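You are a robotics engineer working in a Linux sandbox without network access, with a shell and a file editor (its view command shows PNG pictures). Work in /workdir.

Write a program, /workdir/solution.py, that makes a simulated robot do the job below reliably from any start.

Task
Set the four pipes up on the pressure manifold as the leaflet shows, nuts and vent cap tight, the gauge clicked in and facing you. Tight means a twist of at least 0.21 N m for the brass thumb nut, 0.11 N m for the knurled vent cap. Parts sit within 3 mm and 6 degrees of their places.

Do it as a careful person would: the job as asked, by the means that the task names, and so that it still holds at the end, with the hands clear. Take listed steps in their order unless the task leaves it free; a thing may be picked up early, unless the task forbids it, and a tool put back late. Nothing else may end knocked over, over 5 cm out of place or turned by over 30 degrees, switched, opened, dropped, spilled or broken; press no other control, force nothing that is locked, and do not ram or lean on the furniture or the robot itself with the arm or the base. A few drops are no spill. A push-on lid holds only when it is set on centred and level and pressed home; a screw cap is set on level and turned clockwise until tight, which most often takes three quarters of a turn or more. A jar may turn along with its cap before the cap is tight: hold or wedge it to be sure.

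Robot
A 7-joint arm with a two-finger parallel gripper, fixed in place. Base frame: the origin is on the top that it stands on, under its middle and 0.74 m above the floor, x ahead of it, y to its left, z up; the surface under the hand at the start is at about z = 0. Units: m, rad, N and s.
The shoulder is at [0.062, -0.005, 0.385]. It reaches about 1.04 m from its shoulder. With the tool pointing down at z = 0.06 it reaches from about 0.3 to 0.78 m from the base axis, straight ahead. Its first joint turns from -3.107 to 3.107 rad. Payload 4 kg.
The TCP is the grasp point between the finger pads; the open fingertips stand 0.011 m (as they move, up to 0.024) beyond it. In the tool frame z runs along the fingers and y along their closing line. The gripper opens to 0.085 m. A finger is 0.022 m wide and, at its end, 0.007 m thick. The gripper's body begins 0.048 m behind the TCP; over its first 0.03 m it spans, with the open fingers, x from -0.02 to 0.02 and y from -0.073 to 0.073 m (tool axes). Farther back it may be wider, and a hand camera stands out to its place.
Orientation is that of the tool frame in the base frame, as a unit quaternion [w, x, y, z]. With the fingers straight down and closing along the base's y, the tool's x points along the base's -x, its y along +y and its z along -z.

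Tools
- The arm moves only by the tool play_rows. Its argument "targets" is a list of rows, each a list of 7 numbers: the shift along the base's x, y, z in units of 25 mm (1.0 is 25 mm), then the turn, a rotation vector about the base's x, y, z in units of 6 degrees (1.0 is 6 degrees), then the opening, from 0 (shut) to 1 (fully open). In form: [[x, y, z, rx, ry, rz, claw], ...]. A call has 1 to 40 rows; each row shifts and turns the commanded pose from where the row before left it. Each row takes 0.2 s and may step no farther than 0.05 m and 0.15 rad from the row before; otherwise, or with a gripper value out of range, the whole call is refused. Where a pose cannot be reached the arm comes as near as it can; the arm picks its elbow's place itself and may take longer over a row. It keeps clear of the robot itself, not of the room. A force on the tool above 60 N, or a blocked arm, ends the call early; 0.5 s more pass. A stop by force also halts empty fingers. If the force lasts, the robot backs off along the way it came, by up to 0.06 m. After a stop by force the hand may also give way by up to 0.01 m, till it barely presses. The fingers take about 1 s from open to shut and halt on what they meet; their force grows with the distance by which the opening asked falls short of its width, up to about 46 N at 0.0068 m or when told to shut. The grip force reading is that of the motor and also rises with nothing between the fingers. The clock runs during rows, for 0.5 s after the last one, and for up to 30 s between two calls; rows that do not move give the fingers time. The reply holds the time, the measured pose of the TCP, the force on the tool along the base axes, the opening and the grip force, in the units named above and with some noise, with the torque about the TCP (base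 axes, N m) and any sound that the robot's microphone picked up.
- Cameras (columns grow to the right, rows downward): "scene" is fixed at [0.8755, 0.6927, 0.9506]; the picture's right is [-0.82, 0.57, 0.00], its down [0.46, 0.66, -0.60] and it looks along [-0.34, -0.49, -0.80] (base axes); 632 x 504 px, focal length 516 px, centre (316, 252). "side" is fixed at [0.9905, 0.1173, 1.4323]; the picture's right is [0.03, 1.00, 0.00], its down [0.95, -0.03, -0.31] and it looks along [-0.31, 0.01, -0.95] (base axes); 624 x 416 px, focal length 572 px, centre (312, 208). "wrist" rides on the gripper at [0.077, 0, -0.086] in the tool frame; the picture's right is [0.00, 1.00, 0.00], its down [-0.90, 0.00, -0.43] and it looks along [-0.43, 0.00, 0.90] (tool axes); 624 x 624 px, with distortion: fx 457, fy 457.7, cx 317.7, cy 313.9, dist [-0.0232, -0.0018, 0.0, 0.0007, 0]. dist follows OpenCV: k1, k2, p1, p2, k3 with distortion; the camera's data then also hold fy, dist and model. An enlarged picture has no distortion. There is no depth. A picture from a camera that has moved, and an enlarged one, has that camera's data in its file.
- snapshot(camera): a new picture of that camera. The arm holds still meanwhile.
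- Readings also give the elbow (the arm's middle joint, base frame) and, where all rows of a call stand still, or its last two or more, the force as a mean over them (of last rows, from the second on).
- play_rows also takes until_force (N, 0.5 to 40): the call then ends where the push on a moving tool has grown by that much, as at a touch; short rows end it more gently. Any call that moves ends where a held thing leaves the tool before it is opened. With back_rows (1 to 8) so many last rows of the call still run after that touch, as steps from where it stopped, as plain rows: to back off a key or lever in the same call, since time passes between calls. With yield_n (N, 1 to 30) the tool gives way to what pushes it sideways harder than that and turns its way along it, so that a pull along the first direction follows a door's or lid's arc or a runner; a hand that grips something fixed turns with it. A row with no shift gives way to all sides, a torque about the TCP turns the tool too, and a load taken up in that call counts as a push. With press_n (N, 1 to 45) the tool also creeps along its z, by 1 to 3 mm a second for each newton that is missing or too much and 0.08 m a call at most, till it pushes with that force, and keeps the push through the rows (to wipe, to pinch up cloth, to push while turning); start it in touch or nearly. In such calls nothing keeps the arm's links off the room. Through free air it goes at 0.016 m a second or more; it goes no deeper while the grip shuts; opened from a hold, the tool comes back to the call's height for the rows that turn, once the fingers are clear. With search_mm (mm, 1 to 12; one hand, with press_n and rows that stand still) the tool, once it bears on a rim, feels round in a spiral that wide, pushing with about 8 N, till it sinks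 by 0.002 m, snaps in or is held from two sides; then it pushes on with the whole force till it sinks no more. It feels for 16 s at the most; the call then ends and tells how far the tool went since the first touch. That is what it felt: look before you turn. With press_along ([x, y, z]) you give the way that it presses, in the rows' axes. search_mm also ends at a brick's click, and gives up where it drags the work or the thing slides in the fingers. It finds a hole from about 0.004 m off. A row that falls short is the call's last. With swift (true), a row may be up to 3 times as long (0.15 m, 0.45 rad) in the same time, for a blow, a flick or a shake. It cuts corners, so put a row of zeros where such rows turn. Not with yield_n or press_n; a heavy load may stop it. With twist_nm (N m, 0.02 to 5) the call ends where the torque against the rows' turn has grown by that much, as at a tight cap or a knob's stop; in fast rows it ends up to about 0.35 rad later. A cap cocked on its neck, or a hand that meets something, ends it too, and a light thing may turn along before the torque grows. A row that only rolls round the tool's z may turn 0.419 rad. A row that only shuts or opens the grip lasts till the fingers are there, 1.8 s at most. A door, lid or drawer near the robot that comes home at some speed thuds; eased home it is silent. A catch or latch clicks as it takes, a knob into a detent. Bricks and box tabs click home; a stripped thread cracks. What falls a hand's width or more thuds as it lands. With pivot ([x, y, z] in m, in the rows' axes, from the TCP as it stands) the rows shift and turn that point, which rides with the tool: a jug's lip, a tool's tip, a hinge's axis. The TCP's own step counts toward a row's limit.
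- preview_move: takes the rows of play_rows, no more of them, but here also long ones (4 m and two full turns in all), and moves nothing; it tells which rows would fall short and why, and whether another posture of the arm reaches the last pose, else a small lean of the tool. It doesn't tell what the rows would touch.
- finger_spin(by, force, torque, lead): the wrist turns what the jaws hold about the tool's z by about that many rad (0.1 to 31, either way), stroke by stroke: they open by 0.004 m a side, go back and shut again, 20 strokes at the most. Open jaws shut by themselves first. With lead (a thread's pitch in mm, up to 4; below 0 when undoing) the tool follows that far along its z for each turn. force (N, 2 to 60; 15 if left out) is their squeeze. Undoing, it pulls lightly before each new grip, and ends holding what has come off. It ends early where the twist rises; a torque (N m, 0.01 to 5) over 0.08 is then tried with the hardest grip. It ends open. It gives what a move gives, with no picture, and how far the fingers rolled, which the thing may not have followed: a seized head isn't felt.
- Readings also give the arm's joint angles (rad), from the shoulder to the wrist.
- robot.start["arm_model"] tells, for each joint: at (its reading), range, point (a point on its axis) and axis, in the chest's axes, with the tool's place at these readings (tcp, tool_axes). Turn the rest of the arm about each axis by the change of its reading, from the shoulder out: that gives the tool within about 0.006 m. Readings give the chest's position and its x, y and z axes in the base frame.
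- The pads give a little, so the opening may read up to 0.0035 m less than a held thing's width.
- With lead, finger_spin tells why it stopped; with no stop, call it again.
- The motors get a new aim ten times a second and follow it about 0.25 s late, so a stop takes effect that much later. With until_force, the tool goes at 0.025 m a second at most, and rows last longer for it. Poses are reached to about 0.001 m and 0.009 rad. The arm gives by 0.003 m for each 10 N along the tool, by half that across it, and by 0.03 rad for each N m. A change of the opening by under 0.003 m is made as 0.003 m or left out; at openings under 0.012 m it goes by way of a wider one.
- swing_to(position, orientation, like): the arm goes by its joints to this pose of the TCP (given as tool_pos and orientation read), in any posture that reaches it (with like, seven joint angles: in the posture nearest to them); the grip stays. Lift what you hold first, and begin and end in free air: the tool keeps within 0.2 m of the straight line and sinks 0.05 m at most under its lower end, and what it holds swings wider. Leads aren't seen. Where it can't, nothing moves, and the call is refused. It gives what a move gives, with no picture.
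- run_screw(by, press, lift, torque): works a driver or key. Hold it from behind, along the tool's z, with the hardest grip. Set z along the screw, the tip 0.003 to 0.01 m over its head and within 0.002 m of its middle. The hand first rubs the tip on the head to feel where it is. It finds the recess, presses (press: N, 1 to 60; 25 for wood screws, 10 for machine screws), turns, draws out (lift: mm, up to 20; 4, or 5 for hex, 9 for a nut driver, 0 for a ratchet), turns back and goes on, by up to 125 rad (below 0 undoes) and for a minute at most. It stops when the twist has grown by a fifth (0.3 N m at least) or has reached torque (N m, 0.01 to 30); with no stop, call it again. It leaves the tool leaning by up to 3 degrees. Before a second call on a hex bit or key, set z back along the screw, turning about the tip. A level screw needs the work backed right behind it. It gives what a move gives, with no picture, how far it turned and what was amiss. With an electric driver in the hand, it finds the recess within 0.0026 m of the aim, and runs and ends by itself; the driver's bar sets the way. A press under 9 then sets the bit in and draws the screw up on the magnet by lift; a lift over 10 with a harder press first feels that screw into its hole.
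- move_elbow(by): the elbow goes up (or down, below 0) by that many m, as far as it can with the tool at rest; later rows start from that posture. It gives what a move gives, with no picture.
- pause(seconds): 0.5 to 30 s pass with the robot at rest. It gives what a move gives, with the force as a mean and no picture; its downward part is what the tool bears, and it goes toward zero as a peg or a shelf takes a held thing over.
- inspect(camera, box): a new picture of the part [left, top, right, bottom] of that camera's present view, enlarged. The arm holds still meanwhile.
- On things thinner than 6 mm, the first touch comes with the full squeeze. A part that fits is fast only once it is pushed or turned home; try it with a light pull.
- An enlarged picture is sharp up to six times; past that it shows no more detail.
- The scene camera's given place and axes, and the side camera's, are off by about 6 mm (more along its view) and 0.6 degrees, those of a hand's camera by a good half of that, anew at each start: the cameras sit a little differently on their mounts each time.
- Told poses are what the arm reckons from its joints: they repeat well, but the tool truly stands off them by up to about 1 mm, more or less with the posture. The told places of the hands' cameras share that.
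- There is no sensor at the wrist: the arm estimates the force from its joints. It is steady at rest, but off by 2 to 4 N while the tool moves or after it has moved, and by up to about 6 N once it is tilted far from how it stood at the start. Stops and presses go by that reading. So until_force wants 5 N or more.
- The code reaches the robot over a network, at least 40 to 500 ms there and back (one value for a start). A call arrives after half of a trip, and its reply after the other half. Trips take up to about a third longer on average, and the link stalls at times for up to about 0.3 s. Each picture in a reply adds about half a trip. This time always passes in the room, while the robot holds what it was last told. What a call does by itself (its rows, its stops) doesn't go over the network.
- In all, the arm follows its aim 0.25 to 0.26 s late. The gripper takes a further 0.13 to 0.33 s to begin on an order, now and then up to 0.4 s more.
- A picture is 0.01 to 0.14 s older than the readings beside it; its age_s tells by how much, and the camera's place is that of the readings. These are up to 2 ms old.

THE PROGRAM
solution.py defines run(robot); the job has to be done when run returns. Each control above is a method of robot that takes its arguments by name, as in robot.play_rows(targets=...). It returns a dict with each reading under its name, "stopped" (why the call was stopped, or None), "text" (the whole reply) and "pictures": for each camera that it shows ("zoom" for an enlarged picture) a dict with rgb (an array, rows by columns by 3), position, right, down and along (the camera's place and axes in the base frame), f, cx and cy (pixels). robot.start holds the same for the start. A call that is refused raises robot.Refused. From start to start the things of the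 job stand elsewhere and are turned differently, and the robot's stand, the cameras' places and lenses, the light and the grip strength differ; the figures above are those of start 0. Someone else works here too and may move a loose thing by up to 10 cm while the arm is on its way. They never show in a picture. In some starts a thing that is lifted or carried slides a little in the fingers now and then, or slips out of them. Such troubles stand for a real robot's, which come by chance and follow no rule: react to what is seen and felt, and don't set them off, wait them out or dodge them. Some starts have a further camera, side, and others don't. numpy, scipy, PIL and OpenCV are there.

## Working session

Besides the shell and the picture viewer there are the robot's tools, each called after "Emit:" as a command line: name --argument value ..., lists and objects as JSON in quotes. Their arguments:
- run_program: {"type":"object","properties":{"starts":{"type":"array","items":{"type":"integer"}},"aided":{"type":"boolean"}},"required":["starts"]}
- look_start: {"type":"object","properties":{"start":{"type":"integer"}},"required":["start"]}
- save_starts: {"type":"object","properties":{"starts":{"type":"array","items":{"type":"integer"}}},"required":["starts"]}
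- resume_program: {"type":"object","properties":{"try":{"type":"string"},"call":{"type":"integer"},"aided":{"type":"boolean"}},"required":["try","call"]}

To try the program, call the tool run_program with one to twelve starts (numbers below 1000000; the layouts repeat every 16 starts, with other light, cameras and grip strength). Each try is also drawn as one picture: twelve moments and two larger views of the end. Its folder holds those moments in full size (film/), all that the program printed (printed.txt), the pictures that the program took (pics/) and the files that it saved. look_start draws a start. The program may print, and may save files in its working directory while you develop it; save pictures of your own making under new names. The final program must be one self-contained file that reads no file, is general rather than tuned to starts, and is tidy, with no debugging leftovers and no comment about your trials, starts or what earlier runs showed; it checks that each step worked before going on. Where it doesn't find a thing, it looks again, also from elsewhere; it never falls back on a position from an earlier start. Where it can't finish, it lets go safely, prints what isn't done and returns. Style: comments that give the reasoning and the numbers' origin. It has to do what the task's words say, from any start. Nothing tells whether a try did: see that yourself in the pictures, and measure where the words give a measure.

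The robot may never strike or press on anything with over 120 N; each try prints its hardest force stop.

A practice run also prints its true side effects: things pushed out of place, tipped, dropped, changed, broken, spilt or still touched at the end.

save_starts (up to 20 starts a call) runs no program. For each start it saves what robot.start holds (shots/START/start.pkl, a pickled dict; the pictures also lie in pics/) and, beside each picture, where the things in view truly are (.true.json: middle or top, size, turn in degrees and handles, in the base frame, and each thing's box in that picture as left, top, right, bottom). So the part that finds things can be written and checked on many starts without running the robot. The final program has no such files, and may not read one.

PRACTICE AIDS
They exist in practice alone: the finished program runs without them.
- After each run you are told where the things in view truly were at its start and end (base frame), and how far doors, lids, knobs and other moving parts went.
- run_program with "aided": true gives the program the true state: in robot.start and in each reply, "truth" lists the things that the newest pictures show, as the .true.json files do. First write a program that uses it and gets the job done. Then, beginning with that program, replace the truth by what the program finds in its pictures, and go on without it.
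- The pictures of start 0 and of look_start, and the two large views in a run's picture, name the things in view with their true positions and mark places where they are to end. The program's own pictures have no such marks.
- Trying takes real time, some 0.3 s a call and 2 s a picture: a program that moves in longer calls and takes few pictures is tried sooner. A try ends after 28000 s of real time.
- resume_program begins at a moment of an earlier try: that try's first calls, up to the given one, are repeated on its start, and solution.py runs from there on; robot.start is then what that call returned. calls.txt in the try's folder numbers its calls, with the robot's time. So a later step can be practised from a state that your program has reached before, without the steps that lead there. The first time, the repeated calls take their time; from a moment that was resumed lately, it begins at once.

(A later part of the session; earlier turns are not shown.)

```bash
cd /workdir; cat src/30_view.py src/35_fit.py src/40_search.py
```

```text
# ---------------------------------------------------------------------------
# Pictures
# ---------------------------------------------------------------------------

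# Each hue is a sector in the plane of log(R/G) and log(B/G): its middle and
# half width (degrees), and how far from grey it begins. The pipes' walls
# mirror the table and go pale, hence the low figures for green and blue.
HUES = {"gold": (280, 15, 0.2), "red": (350, 24, 0.2), "green": (210, 22, 0.09), "blue": (132, 24, 0.13)}
# Grey things are told by the brightness under which they lie; the table is 1.
SHADES = {"black": 0.44, "grey": 0.72}


def sample(image, at):
    """An image's values at pixel places, 0 outside it. Images of bytes stand for 0 to 1."""
    values = ndimage.map_coordinates(image, [at[..., 1], at[..., 0]], np.float32, order=1)
    return values / 255 if image.dtype == np.uint8 else values


class View:
    """One undistorted picture from the wrist camera."""

    def __init__(self, picture, tool, width, white=None):
        self.told = pose(picture["position"], Rotation.from_matrix(
            np.c_[picture["right"], picture["down"], picture["along"]]).as_matrix())
        self.tool, self.width = tool, width
        self.f = picture["f"]
        self.centre = np.array([picture["cx"], picture["cy"]]) - 0.5
        self.rgb = picture["rgb"]
        self.size = np.array(self.rgb.shape[1::-1])
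        grey = self.rgb[::4, ::4].reshape(-1, 3).astype(np.float32)
        grey = grey[np.ptp(grey, axis=1) <= 0.2 * grey.max(axis=1) + 8]
        self.white = np.median(grey[grey.sum(1) >= np.percentile(grey.sum(1), 60)], axis=0) if white is None else white
        self.maps = {}
        self.mount(np.eye(4), 0.03)

    def mount(self, correction, margin=0.012):
        """Corrects the camera's told place, and masks the hand with a margin (rad)."""
        self.camera = self.told @ correction
        self.eye, self.back = self.camera[:3, 3], inverse(self.camera)
        self.free = np.full(self.size[::-1], 255, np.uint8)
        for solid in hand_solids(self.width):
            self.hide(apply(self.tool, solid.corners()), margin * self.f)

    def project(self, points):
        local = apply(self.back, points)
        return self.centre + self.f * local[..., :2] / np.maximum(local[..., 2:], 0.005)

    def rays(self, pixels):
        return unit(np.c_[(pixels - self.centre) / self.f, np.ones(len(pixels))]) @ self.camera[:3, :3].T

    def hide(self, corners, margin):
        """Marks the picture of a convex body as telling nothing."""
        hull = cv2.convexHull(np.round(self.project(corners)).clip(-9000, 9000).astype(np.int32))
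        cv2.fillConvexPoly(self.free, hull, 0)
        cv2.polylines(self.free, [hull], True, 0, 1 + 2 * int(margin))

    def sees(self, points):
        return sample(self.free, self.project(points)) > 0.5

    @functools.lru_cache(6)
    def light(self):
        """The picture with its grain smoothed and the table's colour as 1."""
        return cv2.GaussianBlur(self.rgb.astype(np.float32) / self.white, (0, 0), 0.6)

    def colour(self, name):
        """How surely each pixel has that colour."""
        if name not in self.maps:
            red, green, blue = cv2.split(self.light())
            strength, hue = cv2.cartToPolar(*(np.log((c + 0.06) / (green + 0.06)) for c in (red, blue)), angleInDegrees=True)
            if name in HUES:
                middle, half, least = HUES[name]
                sure = ramp(strength, least, 2 * least) * ramp(180 - np.abs(np.abs(hue - middle) - 180), half + 8, half)
            else:
                sure = ramp((red + green + blue) / 3, SHADES[name] + 0.05, SHADES[name] - 0.05) * ramp(strength, 0.3, 0.2)
            self.maps[name] = np.uint8(255 * sure)
        return self.maps[name]
# ---------------------------------------------------------------------------
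# Fitting a thing's outline to pictures
# ---------------------------------------------------------------------------

def outline_in(view, thing, others):
    """The visible points on the edges of the thing's coloured solids: their
    places, pixels, normals in the picture and weights. Last comes, for points
    of the silhouette, the colour that ends there; their normals point outward."""
    eye = apply(inverse(thing.at), view.eye)
    edges = [(k, *solid.edges(eye)) for k, solid in enumerate(thing.solids) if solid.colour]
    owner = np.concatenate([np.full(len(p), k) for k, p, _ in edges])
    points = apply(thing.at, np.vstack([p for _, p, _ in edges]))
    ways = np.vstack([w for _, _, w in edges]) @ thing.at[:3, :3].T
    seen = view.sees(points)
    owner, points, ways = owner[seen], points[seen], ways[seen]
    pixels, distance = view.project(points), np.linalg.norm(points - view.eye, axis=1)
    tangents = (view.project(points + 1e-4 * ways) - pixels) * (distance / view.f / 1e-4)[:, None]
    normals = unit(tangents[:, ::-1] * (1, -1))
    # One ray to each side of a point tells whether it is hidden, and what lies beside it.
    aside = normals * (0.15 * MM * view.f / distance)[:, None]
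    rays = view.rays(np.r_[pixels - aside, pixels + aside])
    depth, colour = (a.reshape(2, -1) for a in first_met([thing, *others], view.eye, rays))
    own = colours_of(thing.solids)[owner]
    inside = (colour == own) & (depth < distance + 8 * MM)
    keep = (depth.max(axis=0) > distance - MM) & inside.any(axis=0)
    normals = normals * np.where(inside[0], 1, -1)[:, None]
    ending = np.where((colour[0] != colour[1]) & (colour != "hole").all(axis=0), own, "")
    return points[keep], pixels[keep], normals[keep], np.linalg.norm(tangents, axis=1)[keep], ending[keep]


def edge_misses(view, thing, others, reach):
    """Looks across the thing's edges, up to `reach` metres either way, for the
    real ones. From afar only the end of a colour is unmistakable; within 2 mm
    any step in the picture serves, and is sharper. Gives the edges' points, the
    direction in which each would have to move, by how much, and a weight."""
    points, pixels, normals, weights, ending = outline_in(view, thing, others)
    depth = apply(view.back, points)[:, 2]
    span = max(reach * view.f / np.linalg.norm(thing.centre() - view.eye), 1.5)
    step = max(span / 12, 0.5)
    offsets = step * np.arange(-int(1.3 * span / step) - 3, int(1.3 * span / step) + 4)
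    at = pixels[:, None] + normals[:, None] * offsets[:, None]
    slope = np.zeros(at.shape[:2])
    if reach > 2 * MM:
        for colour in thing.colours:
            sure = sample(view.colour(colour), at[ending == colour])
            slope[ending == colour] = -0.3 * ndimage.gaussian_filter1d(sure, 1.5, order=1, mode="nearest")
    else:
        light = np.array([sample(view.light()[..., k], at) for k in range(3)])
        slope = np.sqrt((ndimage.gaussian_filter1d(light, 1.0, order=1, mode="nearest") ** 2).mean(axis=0))
    peak = (slope[:, 1:-1] >= slope[:, :-2]) & (slope[:, 1:-1] > slope[:, 2:]) & (slope[:, 1:-1] > 0)
    merit = peak * np.sqrt(np.abs(slope[:, 1:-1])) * np.exp(-0.5 * (offsets[1:-1] / span) ** 2)
    best = merit.argmax(axis=1) + 1
    a, b, c = (slope[np.arange(len(best)), best + k] for k in (-1, 0, 1))
    misses = offsets[best] + step * np.clip(0.5 * (c - a) / np.maximum(2 * b - a - c, 1e-6), -1, 1)
    clear = sample(view.free, at[:, ::3]).min(axis=1, initial=1) > 0.5
    weights = weights * clear * peak.any(axis=1) * ramp(b, 0.006, 0.035)
    slant = (normals * (pixels - view.centre)).sum(axis=1) / view.f
    ways = np.c_[normals, -slant] @ view.camera[:3, :3].T
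    return points, ways, misses * depth / view.f, weights


def solve_robustly(rows, misses, weights, scale, prior, stiffness):
    """Least squares that gives up on misses well over `scale`, and is drawn to
    `prior`. Edge errors are about 0.3 mm and shared by some six neighbours."""
    change = np.zeros(rows.shape[1])
    for k in range(4):
        weight = weights / (1 + ((misses - rows @ change) / (scale * (2 if k == 0 else 1))) ** 2) ** 2
        weighted = rows.T * weight / (6 * (0.3 * MM) ** 2)
        change = np.linalg.solve(weighted @ rows + np.diag(stiffness), weighted @ misses + stiffness * prior)
    return change


# How far (m and rad) a fit may be expected to move a thing from the first guess.
FREE = np.array([0.02, 0.02, 0.01, 0.5, 0.5, 0.5])
LEVEL = np.array([0.02, 0.02, 0.01, 1e-4, 1e-4, 0.5])
STANDING = np.array([0.02, 0.02, 1e-5, 1e-4, 1e-4, 0.5])


def fit(thing, views, others=(), loose=FREE, reaches=(6, 4, 2.5, 1.8, 1.2, 1), axes=np.eye(3)):
    """The thing moved so that its outline lies on the pictures' edges. `loose`
    is given along `axes`. The arm's errors differ from view to view, so each of
    several views may slip by some 0.4 mm. The result's `support` is the share
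    of the outline that found an edge close by."""
    first, slips = thing, np.zeros((len(views), 3))
    stiffness = np.r_[loose, np.full(slips.size, 0.4 * MM if len(views) > 1 else 1e-6)] ** -2.0
    for reach in np.array(reaches) * MM:
        found = [edge_misses(view, thing.placed(shifted(thing.at, slip)), others, reach) for view, slip in zip(views, slips)]
        points, ways, misses, weights = (np.concatenate(a) for a in zip(*found))
        centre = thing.centre()
        rows = np.c_[ways @ axes, np.cross(points - centre, ways) @ axes, block_diag(*(each[1] for each in found))]
        gone = np.r_[(centre - first.centre()) @ axes, turn_of(thing.at[:3, :3] @ first.at[:3, :3].T) @ axes, slips.ravel()]
        change = solve_robustly(rows, misses, weights, 0.5 * reach, -gone, stiffness)
        spin = turn(axes @ change[3:6])
        thing = thing.placed(pose(centre + axes @ change[:3] - spin @ centre, spin) @ thing.at)
        slips += change[6:].reshape(-1, 3)
    close = np.exp(-0.5 * ((misses - rows @ change) / (0.5 * reach)) ** 2)
    thing.support = (np.minimum(4 * weights, 1) * close).sum() / max(len(weights), 10)
    return thing


def likeness(thing, views, others=(), unseen=0.0):
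    """How well the thing's colours fill its silhouettes and end there, up to 1.
    What the others account for already counts little."""
    gain = area = 0
    cell = max(thing.radius / 30, 1.3 * MM)
    for view in views:
        corners = view.project(thing.corners())
        step = cell * view.f / max(apply(view.back, thing.centre())[2], 0.05)
        low, high = np.maximum(corners.min(axis=0) - 4 * step, 0), np.minimum(corners.max(axis=0) + 4 * step, view.size)
        if (high - low).min() < 4 * step:
            continue
        pixels = np.stack(np.meshgrid(*(np.arange(a, b, step) for a, b in zip(low, high))), -1)
        rays = view.rays(pixels.reshape(-1, 2))
        depth, colour, foreign, foreign_colour = (a.reshape(pixels.shape[:2]) for some in ([thing], others)
                                                  for a in first_met(some, view.eye, rays))
        body, free = np.isfinite(depth), sample(view.free, pixels) > 0.5
        # Faces seen at a graze mirror their surroundings, and rims are blurred.
        facing = np.maximum(cell / np.hypot(cell, np.hypot(*np.gradient(np.minimum(depth, 9)))), 0.2)
        for name in thing.colours:
            sure = sample(view.colour(name), pixels)
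            inside = (colour == name) & free & (depth < foreign + 2 * MM)
            ring = ndimage.binary_dilation(inside, iterations=3) & ~ndimage.binary_dilation(body | np.isfinite(foreign))
            gain += (np.minimum(2 * sure - 1, np.where(foreign_colour == name, 0.3, 1)) * facing)[inside].sum()
            gain -= sure[ring & free].sum() * (0.7 if name in HUES else 0.3)
            area += facing[inside].sum()
        if thing.kind == "gauge":
            gain -= (sample(view.colour("black"), pixels) * facing)[(colour == "dial") & free & (depth < foreign)].sum() / 2
    return gain / area if area * cell ** 2 > 1e-4 else unseen


def calibrate(views, manifold, correction, reaches):
    """Solves for the manifold's pose and for where the camera truly sits on the
    hand, which is told only to about 4 mm and 0.4 degrees. The two come apart
    because the views are taken with the hand turned differently."""
    loose = np.r_[0.02, 0.02, 0.7 * MM, 1e-4, 1e-4, 0.5, [4 * MM] * 3, [0.007] * 3]
    for reach in np.array(reaches) * MM:
        rows, misses, weights = [], [], []
        for view in views:
            view.mount(correction)
            points, ways, miss, weight = edge_misses(view, manifold, (), reach)
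            lens = -np.c_[ways @ view.camera[:3, :3], np.cross(points - view.eye, ways) @ view.camera[:3, :3]]
            rows.append(np.c_[ways, np.cross(points - manifold.at[:3, 3], ways), lens])
            misses.append(miss)
            weights.append(weight)
        gone = np.r_[0, 0, manifold.at[2, 3], 0, 0, 0, correction[:3, 3], turn_of(correction[:3, :3])]
        change = solve_robustly(np.vstack(rows), np.concatenate(misses), np.concatenate(weights),
                                0.5 * reach, -gone, loose ** -2.0)
        manifold = manifold.placed(pose(manifold.at[:3, 3] + change[:3], turn(UP * change[5]) @ manifold.at[:3, :3]))
        correction = correction @ pose(change[6:9], turn(change[9:]))
    return manifold, correction
# ---------------------------------------------------------------------------
# Finding things
# ---------------------------------------------------------------------------

TRAY_TOP = 8 * MM
# The table, a tray, and the pegs' ledges, which are as high as the manifold's block.
FLOORS = (0, TRAY_TOP, 20 * MM)
# How each kind may lie: tilts (degrees), the number of headings to try for a
# tilted or oblong one, and the heights of what may bear it.
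RESTS = {"leaflet": ([0], 120, [0]), "manifold": ([0], 120, [0]), "yoke": ([0], 120, FLOORS),
         "gasket": ([0, 25], 8, FLOORS), "stopper": ([0, 61, 139], 12, FLOORS),
         "nut": ([0, 45, 90, 135, 180], 8, FLOORS), "cap": ([0, 45, 90, 180], 8, FLOORS), "gauge": ([90, -90], 18, FLOORS)}
RESTS.update({pipe: ([0, 90], 48, FLOORS) for pipe in PIPES})
OBLONG = ("leaflet", "manifold", "yoke", "gauge")
CELL, LAYER, LAYERS = 3 * MM, 4 * MM, 30


def resting(thing, rot, x, y, floor):
    """The thing turned by rot, its centre over x, y, lying on a floor."""
    turned = thing.placed(pose(rot=rot))
    centre = turned.centre()
    return thing.placed(pose((x - centre[0], y - centre[1], floor - turned.corners()[:, 2].min()), rot))


@functools.lru_cache(None)
def stencils(kind):
    """Each way that the kind may lie, at x = y = 0, with voxels to test for each
    of its colours: their indices and weights, plus within it, minus around it."""
    tilts, headings, floors = RESTS[kind]
    model, found = Thing(kind, np.eye(4)), []
    for tilt, floor in itertools.product(tilts, floors):
        round_one = tilt % 180 == 0 and kind not in OBLONG
        for yaw in np.linspace(0, 2 * np.pi, 1 if round_one else headings, endpoint=False):
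            thing = resting(model, turn(UP * yaw) @ turn((np.radians(tilt), 0, 0)), 0, 0, floor)
            parts = {}
            for colour in thing.colours:
                xy, top, under = Thing(kind, thing.at, [s for s in thing.solids if s.colour == colour]).columns(CELL)
                inner = np.vstack([np.c_[xy, under + share * (top - under)] for share in (0.3, 0.7)])
                ring = np.vstack([inner + (a * CELL, b * CELL, 0) for a, b in ((2, 0), (-2, 0), (0, 2), (0, -2))])
                ring = ring[cKDTree(xy).query(ring[:, :2])[0] > 1.2 * CELL]
                inner, ring = (p[::len(p) // 70 + 1] for p in (inner, ring))
                parts[colour] = (np.round(np.r_[inner, ring] / (CELL, CELL, LAYER)).astype(int),
                                 np.r_[np.full(len(inner), 1 / len(inner)), np.full(len(ring), -0.7 / len(ring))])
            found.append((thing, parts))
    return found


class Evidence:
    """For each voxel over the table and each colour: the share of the views of
    that voxel that show the colour there. Only a real body gets it from all of
    them; colours on the floor or the shelves fall on different voxels."""

    def __init__(self, views, low, high):
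        self.views, self.low = views, np.array(low, float)
        self.shape = tuple(np.ceil((np.array(high) - low) / CELL).astype(int))
        self.volumes = {}
        self.count = np.stack([np.uint8(np.maximum(layer / 255, 1.7) * 4) for layer in self.cast(view.free for view in views)], -1)

    def cast(self, maps):
        """Layer by layer, the sum of the views' maps as they fall on the voxels."""
        maps = [cv2.GaussianBlur(image, (0, 0), 0.002 * view.f) for view, image in zip(self.views, maps)]
        for k in range(LAYERS):
            total = np.zeros(self.shape, np.float32)
            grid = np.array([[0, CELL, self.low[0]], [CELL, 0, self.low[1]], [0, 0, k * LAYER], [0, 0, 1]])
            for view, image in zip(self.views, maps):
                lens = np.array([[view.f, 0, view.centre[0]], [0, view.f, view.centre[1]], [0, 0, 1]]) @ view.back[:3]
                total += cv2.warpPerspective(image, lens @ grid, self.shape[::-1], flags=cv2.INTER_LINEAR | cv2.WARP_INVERSE_MAP)
            yield total

    def volume(self, colour):
        """The shares for one colour, as bytes."""
        if colour not in self.volumes:
            votes = self.cast(view.colour(colour) & view.free for view in self.views)
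            self.volumes = dict(list(self.volumes.items())[-2:])
            self.volumes[colour] = np.stack([np.uint8(np.minimum(4 * layer / self.count[..., k], 255))
                                             for k, layer in enumerate(votes)], -1)
        return self.volumes[colour]

    def guesses(self, kind, spots, tries):
        """The likeliest `spots` places of the kind, each with up to `tries` poses."""
        ways = stencils(kind)
        margin = 2 * int(ways[0][0].radius / CELL) + 6
        volumes = {colour: np.pad(self.volume(colour), ((margin, margin), (margin, margin), (0, 0))) for colour in ways[0][1]}
        main = min(volumes, key=lambda colour: colour not in HUES)
        tinted = [np.argwhere(layer > 0.45 * 255) + margin for layer in np.moveaxis(self.volume(main), 2, 0)]
        strides = np.array(volumes[main].strides) // volumes[main].itemsize
        pool = []
        for k, (_, parts) in enumerate(ways):
            # Only places that put one of two inner voxels on its colour are worth a test.
            inner = parts[main][0][parts[main][1] > 0]
            bases = np.unique(np.concatenate([(tinted[z] - (x, y)) @ strides[:2]
                                              for x, y, z in inner[[len(inner) // 5, -len(inner) // 3]]]))
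            scores = sum(volumes[colour].ravel()[bases + offset] * weight for colour, (voxels, weights) in parts.items()
                         for offset, weight in zip(voxels @ strides, weights)) / (255 * len(parts))
            cells = np.c_[bases // strides[0], bases % strides[0] // strides[1]] - margin
            pool.append(np.c_[scores, np.full(len(bases), k), self.low + CELL * cells][scores > 0.25])
        pool = np.vstack(pool)
        pool, found = pool[np.argsort(-pool[:, 0])], []
        while len(pool) and len(found) < spots:
            near = np.hypot(*(pool[:, 2:] - pool[0, 2:]).T) < max(0.02, 0.6 * ways[0][0].radius)
            chosen = []
            for _, k, x, y in pool[near][np.sort(np.unique(pool[near, 1], return_index=True)[1])]:
                thing = ways[int(k)][0]
                if len(chosen) < tries and all(differs(kind, thing.at, other.at) for other in chosen):
                    chosen.append(thing.placed(shifted(thing.at, (x, y, 0))))
            found.append(chosen)
            pool = pool[~near]
        return found


def differs(kind, a, b):
    """Whether two poses are turned so differently that one fit won't serve for both."""
    axis = 0 if kind in OBLONG else 2
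    angle = angle_between(a[:3, axis], b[:3, axis])
    return min(angle, np.pi - angle if kind in (*PIPES, "yoke") else np.pi) > np.radians(35 if axis else 15)


def best_views(views, thing, count=6):
    """The views that show most of a thing's colours, and from nearest."""
    points = apply(thing.at, np.vstack([solid.corners()[::3] for solid in thing.solids if solid.colour in thing.colours]))
    merits = [view.sees(points).mean() / np.linalg.norm(view.eye - points.mean(axis=0)) for view in views]
    return [views[k] for k in np.argsort(merits)[::-1][:count] if merits[k] > 0.3]


def freedom(kind):
    return STANDING if kind in ("leaflet", "manifold", "gasket tray", "yoke tray") else FREE


def merit(thing):
    """Of two fits that are about as good, the upright one is the likelier."""
    return thing.share + 1.5 * thing.support + 0.08 * (tilt_of(thing.at) < 0.2)


def find(kind, count, evidence, others, sure=0.6):
    """Up to `count` things of the kind, beside the others that are known."""
    candidates = []
    for guesses in evidence.guesses(kind, 2 * count + 6, 2 if kind in OBLONG else 5) if count else ():
        views = best_views(evidence.views, guesses[0])
        if len(views) < 2 or likeness(guesses[0], views, others) < 0.1:
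            continue
        if kind == "yoke":
            # Its long sides hardly tell where along them it lies.
            guesses = [guess.placed(guess.at @ spot(x)) for guess in guesses[:1] for x in range(-40, 41, 10)]
        fits = [fit(guess, views, others, freedom(kind)) for guess in guesses]
        candidates += [(thing, views) for thing in fits if -4 * MM < thing.corners()[:, 2].min() < 0.03]
    found = []
    while candidates and len(found) < count:
        for thing, views in candidates:
            thing.share = likeness(thing, views, others + found)
        best = max((thing for thing, _ in candidates), key=merit)
        if best.share < sure:
            break
        found.append(best)
        candidates = [c for c in candidates if np.linalg.norm(c[0].centre() - found[-1].centre()) > 0.02]
    return found


def find_tray(kind, row, offset, views, others):
    """A tray, from the pose of the row of parts that lies `offset` along its y."""
    fits = []
    for yaw in heading(row[:3, 0]) + np.radians([0, 180, -10, 10, 170, 190]):
        guess = Thing(kind, flat_pose(*row[:2, 3], 0, yaw) @ spot(0, -offset))
        some = best_views(views, guess)
        thing = fit(guess, some, others, STANDING * 3, (25, 15, 8, 4, 2, 1.5))
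        fits.append((likeness(thing, some, others) + thing.support - 5 * abs(
            apply(inverse(thing.at), row[:3, 3])[1] - offset * MM), thing))
    return max(fits, key=lambda pair: pair[0])[1]


def read_order(leaflet, views):
    """The pipes in the order in which the leaflet's large drawing shows them."""
    shown = np.zeros((4, 4))
    for k, at in enumerate(DRAWN_PIPES):
        points = apply(leaflet.at @ at, np.outer(np.arange(-9, 10, 3) * MM, (0, 1, 0)))
        for view in best_views(views, leaflet):
            pixels = view.project(points[view.sees(points)])
            shown[k] += [sample(view.colour(colour), pixels).sum() for colour in PIPES.values()]
    order = max(itertools.permutations(range(4)), key=lambda order: np.sqrt(shown[range(4), order]).sum())
    return [list(PIPES)[k] for k in order]
```

```bash
cd /workdir; cat src/45_room.py src/47_grips.py src/48_plans.py src/65_gasket.py src/67_thread.py
```

```text
# ---------------------------------------------------------------------------
# Room for the hand
# ---------------------------------------------------------------------------

def widened(heights, cells):
    return cv2.dilate(heights, cv2.getStructuringElement(cv2.MORPH_ELLIPSE, (2 * int(round(cells)) + 1,) * 2))


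class Terrain:
    """A height map of the things round a place, or without one a coarse map of
    the whole table. The hand comes and goes straight up and down, so a pose
    that is over the map has a free way too."""

    MARGINS = np.array([20, 12, 8, 6, 4, 3, 2, 1, 0]) * MM

    def __init__(self, things, centre=None):
        half, self.step = (1.1, 4 * MM) if centre is None else (0.36, MM)
        centre = np.zeros(2) if centre is None else centre[:2]
        self.things, self.size = things, int(2 * half / self.step)
        self.low = np.round((centre - half) / self.step) * self.step
        heights = np.zeros(self.size ** 2, np.float32)
        for thing in things:
            if np.abs(thing.centre()[:2] - centre).max() < half + thing.radius:
                xy, top, _ = thing.columns(self.step)
                np.maximum.at(heights, self.cells(xy), top)
        self.heights = heights.reshape(self.size, self.size)
        self.heights[[0, -1]] = self.heights[:, [0, -1]] = 0
        self.maps = {}

    def cells(self, points):
        cells = np.clip(np.round((points[..., :2] - self.low) / self.step).astype(int), 0, self.size - 1)
        return cells[..., 0] * self.size + cells[..., 1]

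    def under(self, points, margin=0.0):
        """The greatest height within a margin of each point."""
        if margin not in self.maps:
            self.maps[margin] = widened(self.heights, margin / self.step).ravel()
        return self.maps[margin][self.cells(points)]

    def room(self, tools, opening):
        """The widest margin that the hand keeps at each tool pose; below 0 where it touches."""
        points = hand_points(round(opening, 3))
        # The fingertips' places are known best, so they may pass closest over things.
        sag = 0.7 * MM + 4 * MM * ramp(tip(opening) - points[:, 2], 0.01, 0.045)
        room = np.full(len(tools), self.MARGINS[0])
        for first in range(0, len(tools), 50):
            some = tools[first:first + 50]
            world = (points @ some[:, :3, :3].transpose(0, 2, 1) + some[:, None, :3, 3] - np.outer(sag, UP)).reshape(-1, 3)
            which = first + np.repeat(np.arange(len(some)), len(points))
            for margin, less in zip(self.MARGINS, np.r_[self.MARGINS[1:], -MM]):
                low = world[:, 2] < self.under(world, margin)
                which, world = which[low], world[low]
                room[which] = less
        return room

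    def cramp(self, tools, opening):
        """A cost for having little room."""
        room = self.room(tools, opening)
        return np.where(room < 0, np.inf, np.interp(room / MM, (0, 2, 4, 8, 20), (1.5, 0.6, 0.3, 0.1, 0)))

    def table(self):
        return self if self.step > MM else Terrain(self.things)

    def strain(self, tools):
        """A cost for the arm's posture; without end where its limbs, 0.1 m thick, would touch something."""
        wrist, elbow, cost = posture(tools)
        limbs = np.concatenate([np.linspace(end, elbow, 7) for end in (wrist, SHOULDER + 0 * wrist)])
        return np.where((limbs[..., 2] - 0.065 > self.table.under(limbs, 0.05)).all(axis=0), cost, np.inf)

    def shortfall(self, tool, points, floor):
        """How far the tool has to rise for the points to pass well over everything, and over `floor`."""
        world = apply(tool, points)
        return (np.maximum(self.under(world, 0.02) + 0.025, floor) - world[:, 2]).max()
# ---------------------------------------------------------------------------
# Choosing grips
# ---------------------------------------------------------------------------

# For each kind, in mm: its width between the pads; the stretch of its side that
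# the pads bear on; and how far the fingertips may reach past that stretch's
# middle. Last comes the most that the hand may lean against the part's axis.
HOLDS = {"stopper": (36, (12, 25), (6, 2.5), 180), "nut": (29.6, (6, 15), (4.5, 2), 180),
         "cap": (27.4, (1, 17), (6, 2), 180), "gauge": (48, (-10, 8), (7, 2), 180), "yoke": (34, (0, 10), (4, 1.5), 15)}
HOLDS.update({pipe: (32, (54, 90), (12, 6), 90) for pipe in PIPES})
# A gasket is taken by its wall, since it squashes out of a grip from outside.
WALL = 5.7 * MM
# The gap left at each pad on the way in or out, and what a narrow one costs.
GAPS = {7 * MM: 0.0, 4 * MM: 0.15, 2.5 * MM: 0.4}


def width_of(kind):
    return WALL if kind == "gasket" else HOLDS[kind][0] * MM


def wall_grips():
    """Only a corner of the pads dips into a gasket: the whole 22 mm would wedge in its bore and stay there."""
    grips, costs = [], []
    for lean, side, (depth, cost) in itertools.product(np.radians((-45, -30, 30, 45)), (-1, 1), ((4.5, 0), (2.2, 0.6))):
        rot = turn((0, lean, 0)) @ DOWN
        # The line along which the pad cuts the gasket's top is centred on the wall.
        corner = np.array([depth / np.tan(2 * lean), side * 15.5, 3 - depth]) * MM
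        grips.append(pose(corner - rot @ (np.sign(lean) * 11 * MM, 0, tip(WALL)), rot))
        costs.append(cost)
    return np.array(grips), np.array(costs)


@functools.lru_cache(None)
def grips_of(kind):
    """The ways to hold a kind, as tool poses in its frame, and a cost for each."""
    if kind == "gasket":
        return wall_grips()
    width, (low, high), depths, most = HOLDS[kind]
    grips, costs = [], []
    for lean, aside, depth in itertools.product(range(-165, 181, 15), (0, -5, 5), depths):
        rot = turn((0, np.radians(lean), 0)) @ DOWN
        # The grip is the better, the longer the line of contact that lies on the pad.
        line = np.outer(np.linspace(low - high, high - low, 40) / 2, rot[2]) + (aside, 0, -depth)
        contact = (high - low) * ((np.abs(line[:, 0]) < 10) & (line[:, 2] < -0.5)).mean()
        if abs(lean) <= most and contact > 5:
            grips.append(pose(MM * UP * (low + high) / 2 + rot @ (-aside * MM, 0, depth * MM - tip(width * MM)), rot))
            costs.append(0.6 * ramp(contact, min(0.9 * (high - low), 25), 4) + 0.02 * abs(aside))
    if kind == "gauge":
        # Its case is a drum with its back up, and any diameter clear of the stem will do.
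        case = pose((0, 0, 0.048), turn((-np.pi / 2, 0, 0)))
        yaws = [(side + by, abs(by) / 200) for side in (-90, 90) for by in range(-45, 46, 15)]
        grips = [case @ flat_pose(0, 0, 0, np.radians(yaw)) @ grip for yaw, _ in yaws for grip in grips]
        costs = [cost + more for _, more in yaws for cost in costs]
    return np.array(grips), np.array(costs)


@functools.lru_cache(None)
def symmetries(kind):
    """The turns that leave a kind looking the same."""
    yaws = {"gauge": [0], "yoke": [0, 180]}.get(kind, range(0, 360, 10))
    flips = [np.eye(4)]
    if kind in PIPES or kind == "gasket":
        flips.append(pose(2 * Thing(kind, np.eye(4)).middle, DOWN))
    return np.array([flat_pose(0, 0, 0, np.radians(yaw)) @ flip for yaw in yaws for flip in flips])


def way_in(tools):
    """The direction from which the fingers slide over a part: from above, along the pads."""
    closing = tools[..., :3, 1]
    return unit(UP - closing * closing[..., 2:])


# A way to have the hand on a thing: the thing's pose, the tool's, and the opening on the way in or out.
Way = collections.namedtuple("Way", "at tool opening")


class Access:
    """For each grip of a kind, the best way to have it on a thing at one pose, and its cost."""

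    def __init__(self, kind, grips, at, terrain, gaps=GAPS, like=None):
        self.twins = at @ symmetries(kind)
        self.tools = self.twins[None] @ grips[:, None]
        rises, slants = self.tools[..., 2, 2], np.abs(self.tools[..., 2, 1])
        some = np.nonzero((rises < -0.4) & (slants < 0.52))
        tools = self.tools[some]
        # The arm has to reach it at the height of travel, too.
        strain = terrain.strain(tools) + 0.3 * posture(raised(tools, 0.13))[2]
        strain += 0.5 * np.arccos(np.clip(-rises[some], -1, 1)) ** 2 + 3 * slants[some] ** 2
        if like:
            strain += np.minimum(10 * np.linalg.norm(tools[:, :3, :3] - like.tool[:3, :3], axis=(1, 2)), 2)
        some, tools, strain = tuple(index[strain < 9] for index in some), tools[strain < 9], strain[strain < 9]
        openings = {width_of(kind) + 2 * gap: gaps[gap] for gap in gaps}
        self.openings = list(openings)
        costs = np.full((*rises.shape, len(openings)), np.inf)
        before = shifted(tools, 0.03 * way_in(tools))
        for k, opening in enumerate(openings):
            costs[(*some, k)] = strain + openings[opening] + np.maximum(terrain.cramp(tools, opening), terrain.cramp(before, opening))
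        self.best = costs.reshape(len(grips), -1).argmin(axis=1)
        self.costs = costs.min(axis=(1, 2))

    def way(self, grip):
        twin, opening = divmod(self.best[grip], len(self.openings))
        return Way(self.twins[twin], self.tools[grip, twin], self.openings[opening])
# ---------------------------------------------------------------------------
# Planning: from where a part lies to its place, putting it down on the way if need be
# ---------------------------------------------------------------------------

# The tilts (degrees) at which a part stays put when it is set down for a new grip.
STATION_TILTS = {"stopper": (0, 61), "nut": (0, 90), "cap": (0, 90), "gauge": (90,)}
# What it costs to put a part down and take it anew.
REGRIP = 0.6
WIDE_GAP = {7 * MM: 0.0}


def clearings(thing, others, table, count=2):
    """Level, free places within easy reach, as x, y and height. `table` holds
    points known to lie on the table, so all between them does, too."""
    terrain = Terrain(others)
    xy = terrain.low + terrain.step * np.moveaxis(np.indices(terrain.heights.shape), 0, -1)
    on_table = np.zeros(terrain.heights.shape, np.uint8)
    cv2.fillConvexPoly(on_table, cv2.convexHull(np.int32((table - terrain.low)[:, ::-1] / terrain.step)), 1)

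    def distance(free):
        return ndimage.distance_transform_edt(free) * terrain.step

    level = np.maximum(*(distance((np.abs(terrain.heights - floor) < 2 * MM) & (on_table > 0)) for floor in (0, TRAY_TOP)))
    merit = (3 * np.minimum(level, thing.radius + 0.035) + np.minimum(distance(terrain.heights < 0.035), 0.12)
             + 0.5 * np.minimum(distance(terrain.heights < 0.16), 0.2) - 0.1 * np.linalg.norm(xy - thing.centre()[:2], axis=2)
             - np.maximum(np.abs(np.linalg.norm(xy - SHOULDER[:2], axis=2) - 0.5), 0.06))
    merit[level < thing.radius + 0.008] = -np.inf
    found = []
    while len(found) < count and np.isfinite(merit.max()):
        best = np.unravel_index(merit.argmax(), merit.shape)
        found.append((*xy[best], TRAY_TOP * (terrain.heights[best] > 4 * MM)))
        merit[np.linalg.norm(xy - xy[best], axis=2) < 0.15] = -np.inf
    return found


def stations(thing, grips, others, table, drop=0.0):
    """Poses in which the thing may be set down, or let fall by `drop`, each as an Access."""
    found = []
    for x, y, floor in clearings(thing, others, table):
        terrain = Terrain(others, np.array([x, y]))
        for tilt in STATION_TILTS.get(thing.kind, (0,)):
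            for yaw in range(0, 360, 30) if tilt or thing.kind in OBLONG else (0,):
                rot = turn(UP * np.radians(yaw)) @ turn((np.radians(tilt), 0, 0))
                found.append(Access(thing.kind, grips, resting(thing, rot, x, y, floor + drop).at, terrain, WIDE_GAP))
    if thing.kind == "gauge":
        # It stands upright only in the holder on the tray, with its hexagon on the rim.
        for tray in (other for other in others if other.kind == "yoke tray"):
            terrain = Terrain(others, (tray.at @ HOLDER)[:3, 3])
            found += [Access("gauge", grips, tray.at @ HOLDER @ flat_pose(0, 0, 12 * MM, np.radians(yaw)), terrain, WIDE_GAP)
                      for yaw in range(0, 360, 30)]
    return found


def plan(thing, goal, others, table):
    """The first move on the cheapest way to the goal, or without one to any station: the Way to
    take the thing, the Way to leave it, and whether that is at the goal. None if there is no way."""
    grips, grip_costs = grips_of(thing.kind)
    taking = Access(thing.kind, grips, thing.at, Terrain(others, thing.centre()))
    first = taking.costs + grip_costs
    # For each grip: what the rest of the way costs once the thing is held in it, and where it goes next.
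    to_go, ends, end = np.full(len(grips), np.inf), np.full(len(grips), None), None
    if goal is not None:
        ends[:] = end = Access(thing.kind, grips, goal, Terrain(others, goal[:3, 3]))
        # A part goes into its place best with the hand in line with it.
        to_go = end.costs + 1.5 * np.arccos(np.clip(-grips[:, 2, 2], -1, 1)) ** 2
    if (first + to_go).min() >= first.min() + (to_go + grip_costs).min() + REGRIP:
        for stop in stations(thing, grips, others, table) * 3:
            via = stop.costs + (REGRIP + (stop.costs + grip_costs + to_go).min() if end else 0)
            ends[via < to_go] = stop
            to_go = np.minimum(via, to_go)
    grip = (first + to_go).argmin()
    return (taking.way(grip), ends[grip].way(grip), ends[grip] is end) if np.isfinite(first + to_go)[grip] else None
# ---------------------------------------------------------------------------
# Getting a gasket off its peg
# ---------------------------------------------------------------------------

# A gasket lies on a ledge, 12 mm over the tray, round a boss that fills its
# bore. One pad presses 1.5 mm into its rim, lifts that side over the boss and
# pushes it off. These are the pad's places: ahead of the rim, and its tip's
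# height over the gasket's underside (mm).
FLICK = ((-2, -6.5), (1.5, -6.5), (6, 5), (36, 5))
FLICK_OPENING = 0.052


def on_peg(gasket):
    return gasket.centre()[2] > 0.018 and min(tilt_of(gasket.at), np.pi - tilt_of(gasket.at)) < 0.2


def flicks(gasket, others):
    """Ways to push the gasket off its peg, the best first: each is the tool
    poses for FLICK and the pose in which the gasket should land."""
    terrain, found = Terrain(others, gasket.centre()), []
    foot, (grips, costs) = gasket.centre() - UP * 1.5 * MM, grips_of("gasket")
    for yaw in np.radians(np.arange(0, 360, 15)):
        push = pose(foot, turn(UP * yaw))
        # It lands with its front on the tray and its back on the ledge.
        landing = push @ pose((0.031, 0, -0.006), turn((0, 0.35, 0)))
        spots = apply(push, [(0.033 + r * np.cos(a), r * np.sin(a), 0) for r in (0, 0.011, 0.022) for a in np.linspace(-2, 2, 13)])
        if terrain.under(spots, 2 * MM).max() > 0.012:
            continue
        cost = (Access("gasket", grips, landing, terrain).costs + costs).min() + 0.5 * np.ptp(terrain.under(spots)) / TRAY_TOP
        for side, lean in itertools.product((-1, 1), (0, 0.12, -0.12, 0.24, -0.24)):
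            # The hand may lean along the pad's face, where the arm's reach calls for it.
            rot = turn((lean, 0, 0)) @ turn(UP * side * np.pi / 2) @ DOWN
            tools = np.array([push @ pose(np.array([x - 18.5, 0, z]) * MM + (FLICK_OPENING / 2, 0, 0) - rot[:, 2] * tip(FLICK_OPENING), rot)
                              for x, z in FLICK])
            swept = np.array([tools[0], tools[2], *blend(tools[2], tools[3], 0.011)])
            total = (cost + 3 * abs(lean) + (terrain.strain(swept) + 0.3 * posture(raised(swept, 0.13))[2]).max()
                     + terrain.cramp(raised(swept, 1.5 * MM), FLICK_OPENING).max())
            if np.isfinite(total):
                found.append((total, tools, landing))
    return [each[1:] for each in sorted(found, key=lambda each: each[0])]
# ---------------------------------------------------------------------------
# Threads
# ---------------------------------------------------------------------------

# For each kind: its pitch, measured as the way down per turn, and the twist (N m) that
# ends the tightening. The task asks for 0.21 and 0.11; the arm's estimate is off by up to 0.1.
THREADS = {"nut": (1.25 * MM, 0.35), "cap": (1.0 * MM, 0.25)}
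# The turn in one row while tightening; running a part down goes twice as fast.
STROKE_STEP = np.radians(4)


def stroke(part, others, opening):
    """Tool poses that turn a part clockwise, as far as there is room. Under the yoke's end the hand has to lean."""
    terrain, found = Terrain(others, part.centre()), []
    twins = np.array([part.at @ flat_pose(0, 0, 0, -yaw) for yaw in np.arange(0, 2 * np.pi - 1e-6, STROKE_STEP)])
    for grip, cost in zip(*grips_of(part.kind)):
        lean = np.arccos(np.clip(-grip[2, 2], -1, 1))
        if lean < 0.6:
            tools = twins @ grip
            costs = terrain.strain(tools) + posture(raised(tools, 0.13))[2] + terrain.cramp(raised(tools, -MM), opening)
            for rows in (61, 51, 41, 33, 27, 21, 17, 13, 9):
                worst = ndimage.maximum_filter1d(costs, rows, mode="wrap", origin=-(rows // 2))
                found.append((worst.min() + cost + lean + 25 / rows, np.roll(tools, -worst.argmin(), axis=0)[:rows]))
    cost, tools = min(found, key=lambda each: each[0])
    if not np.isfinite(cost):
        raise Trouble(f"there is no room to turn the {part.kind}")
    return tools
```

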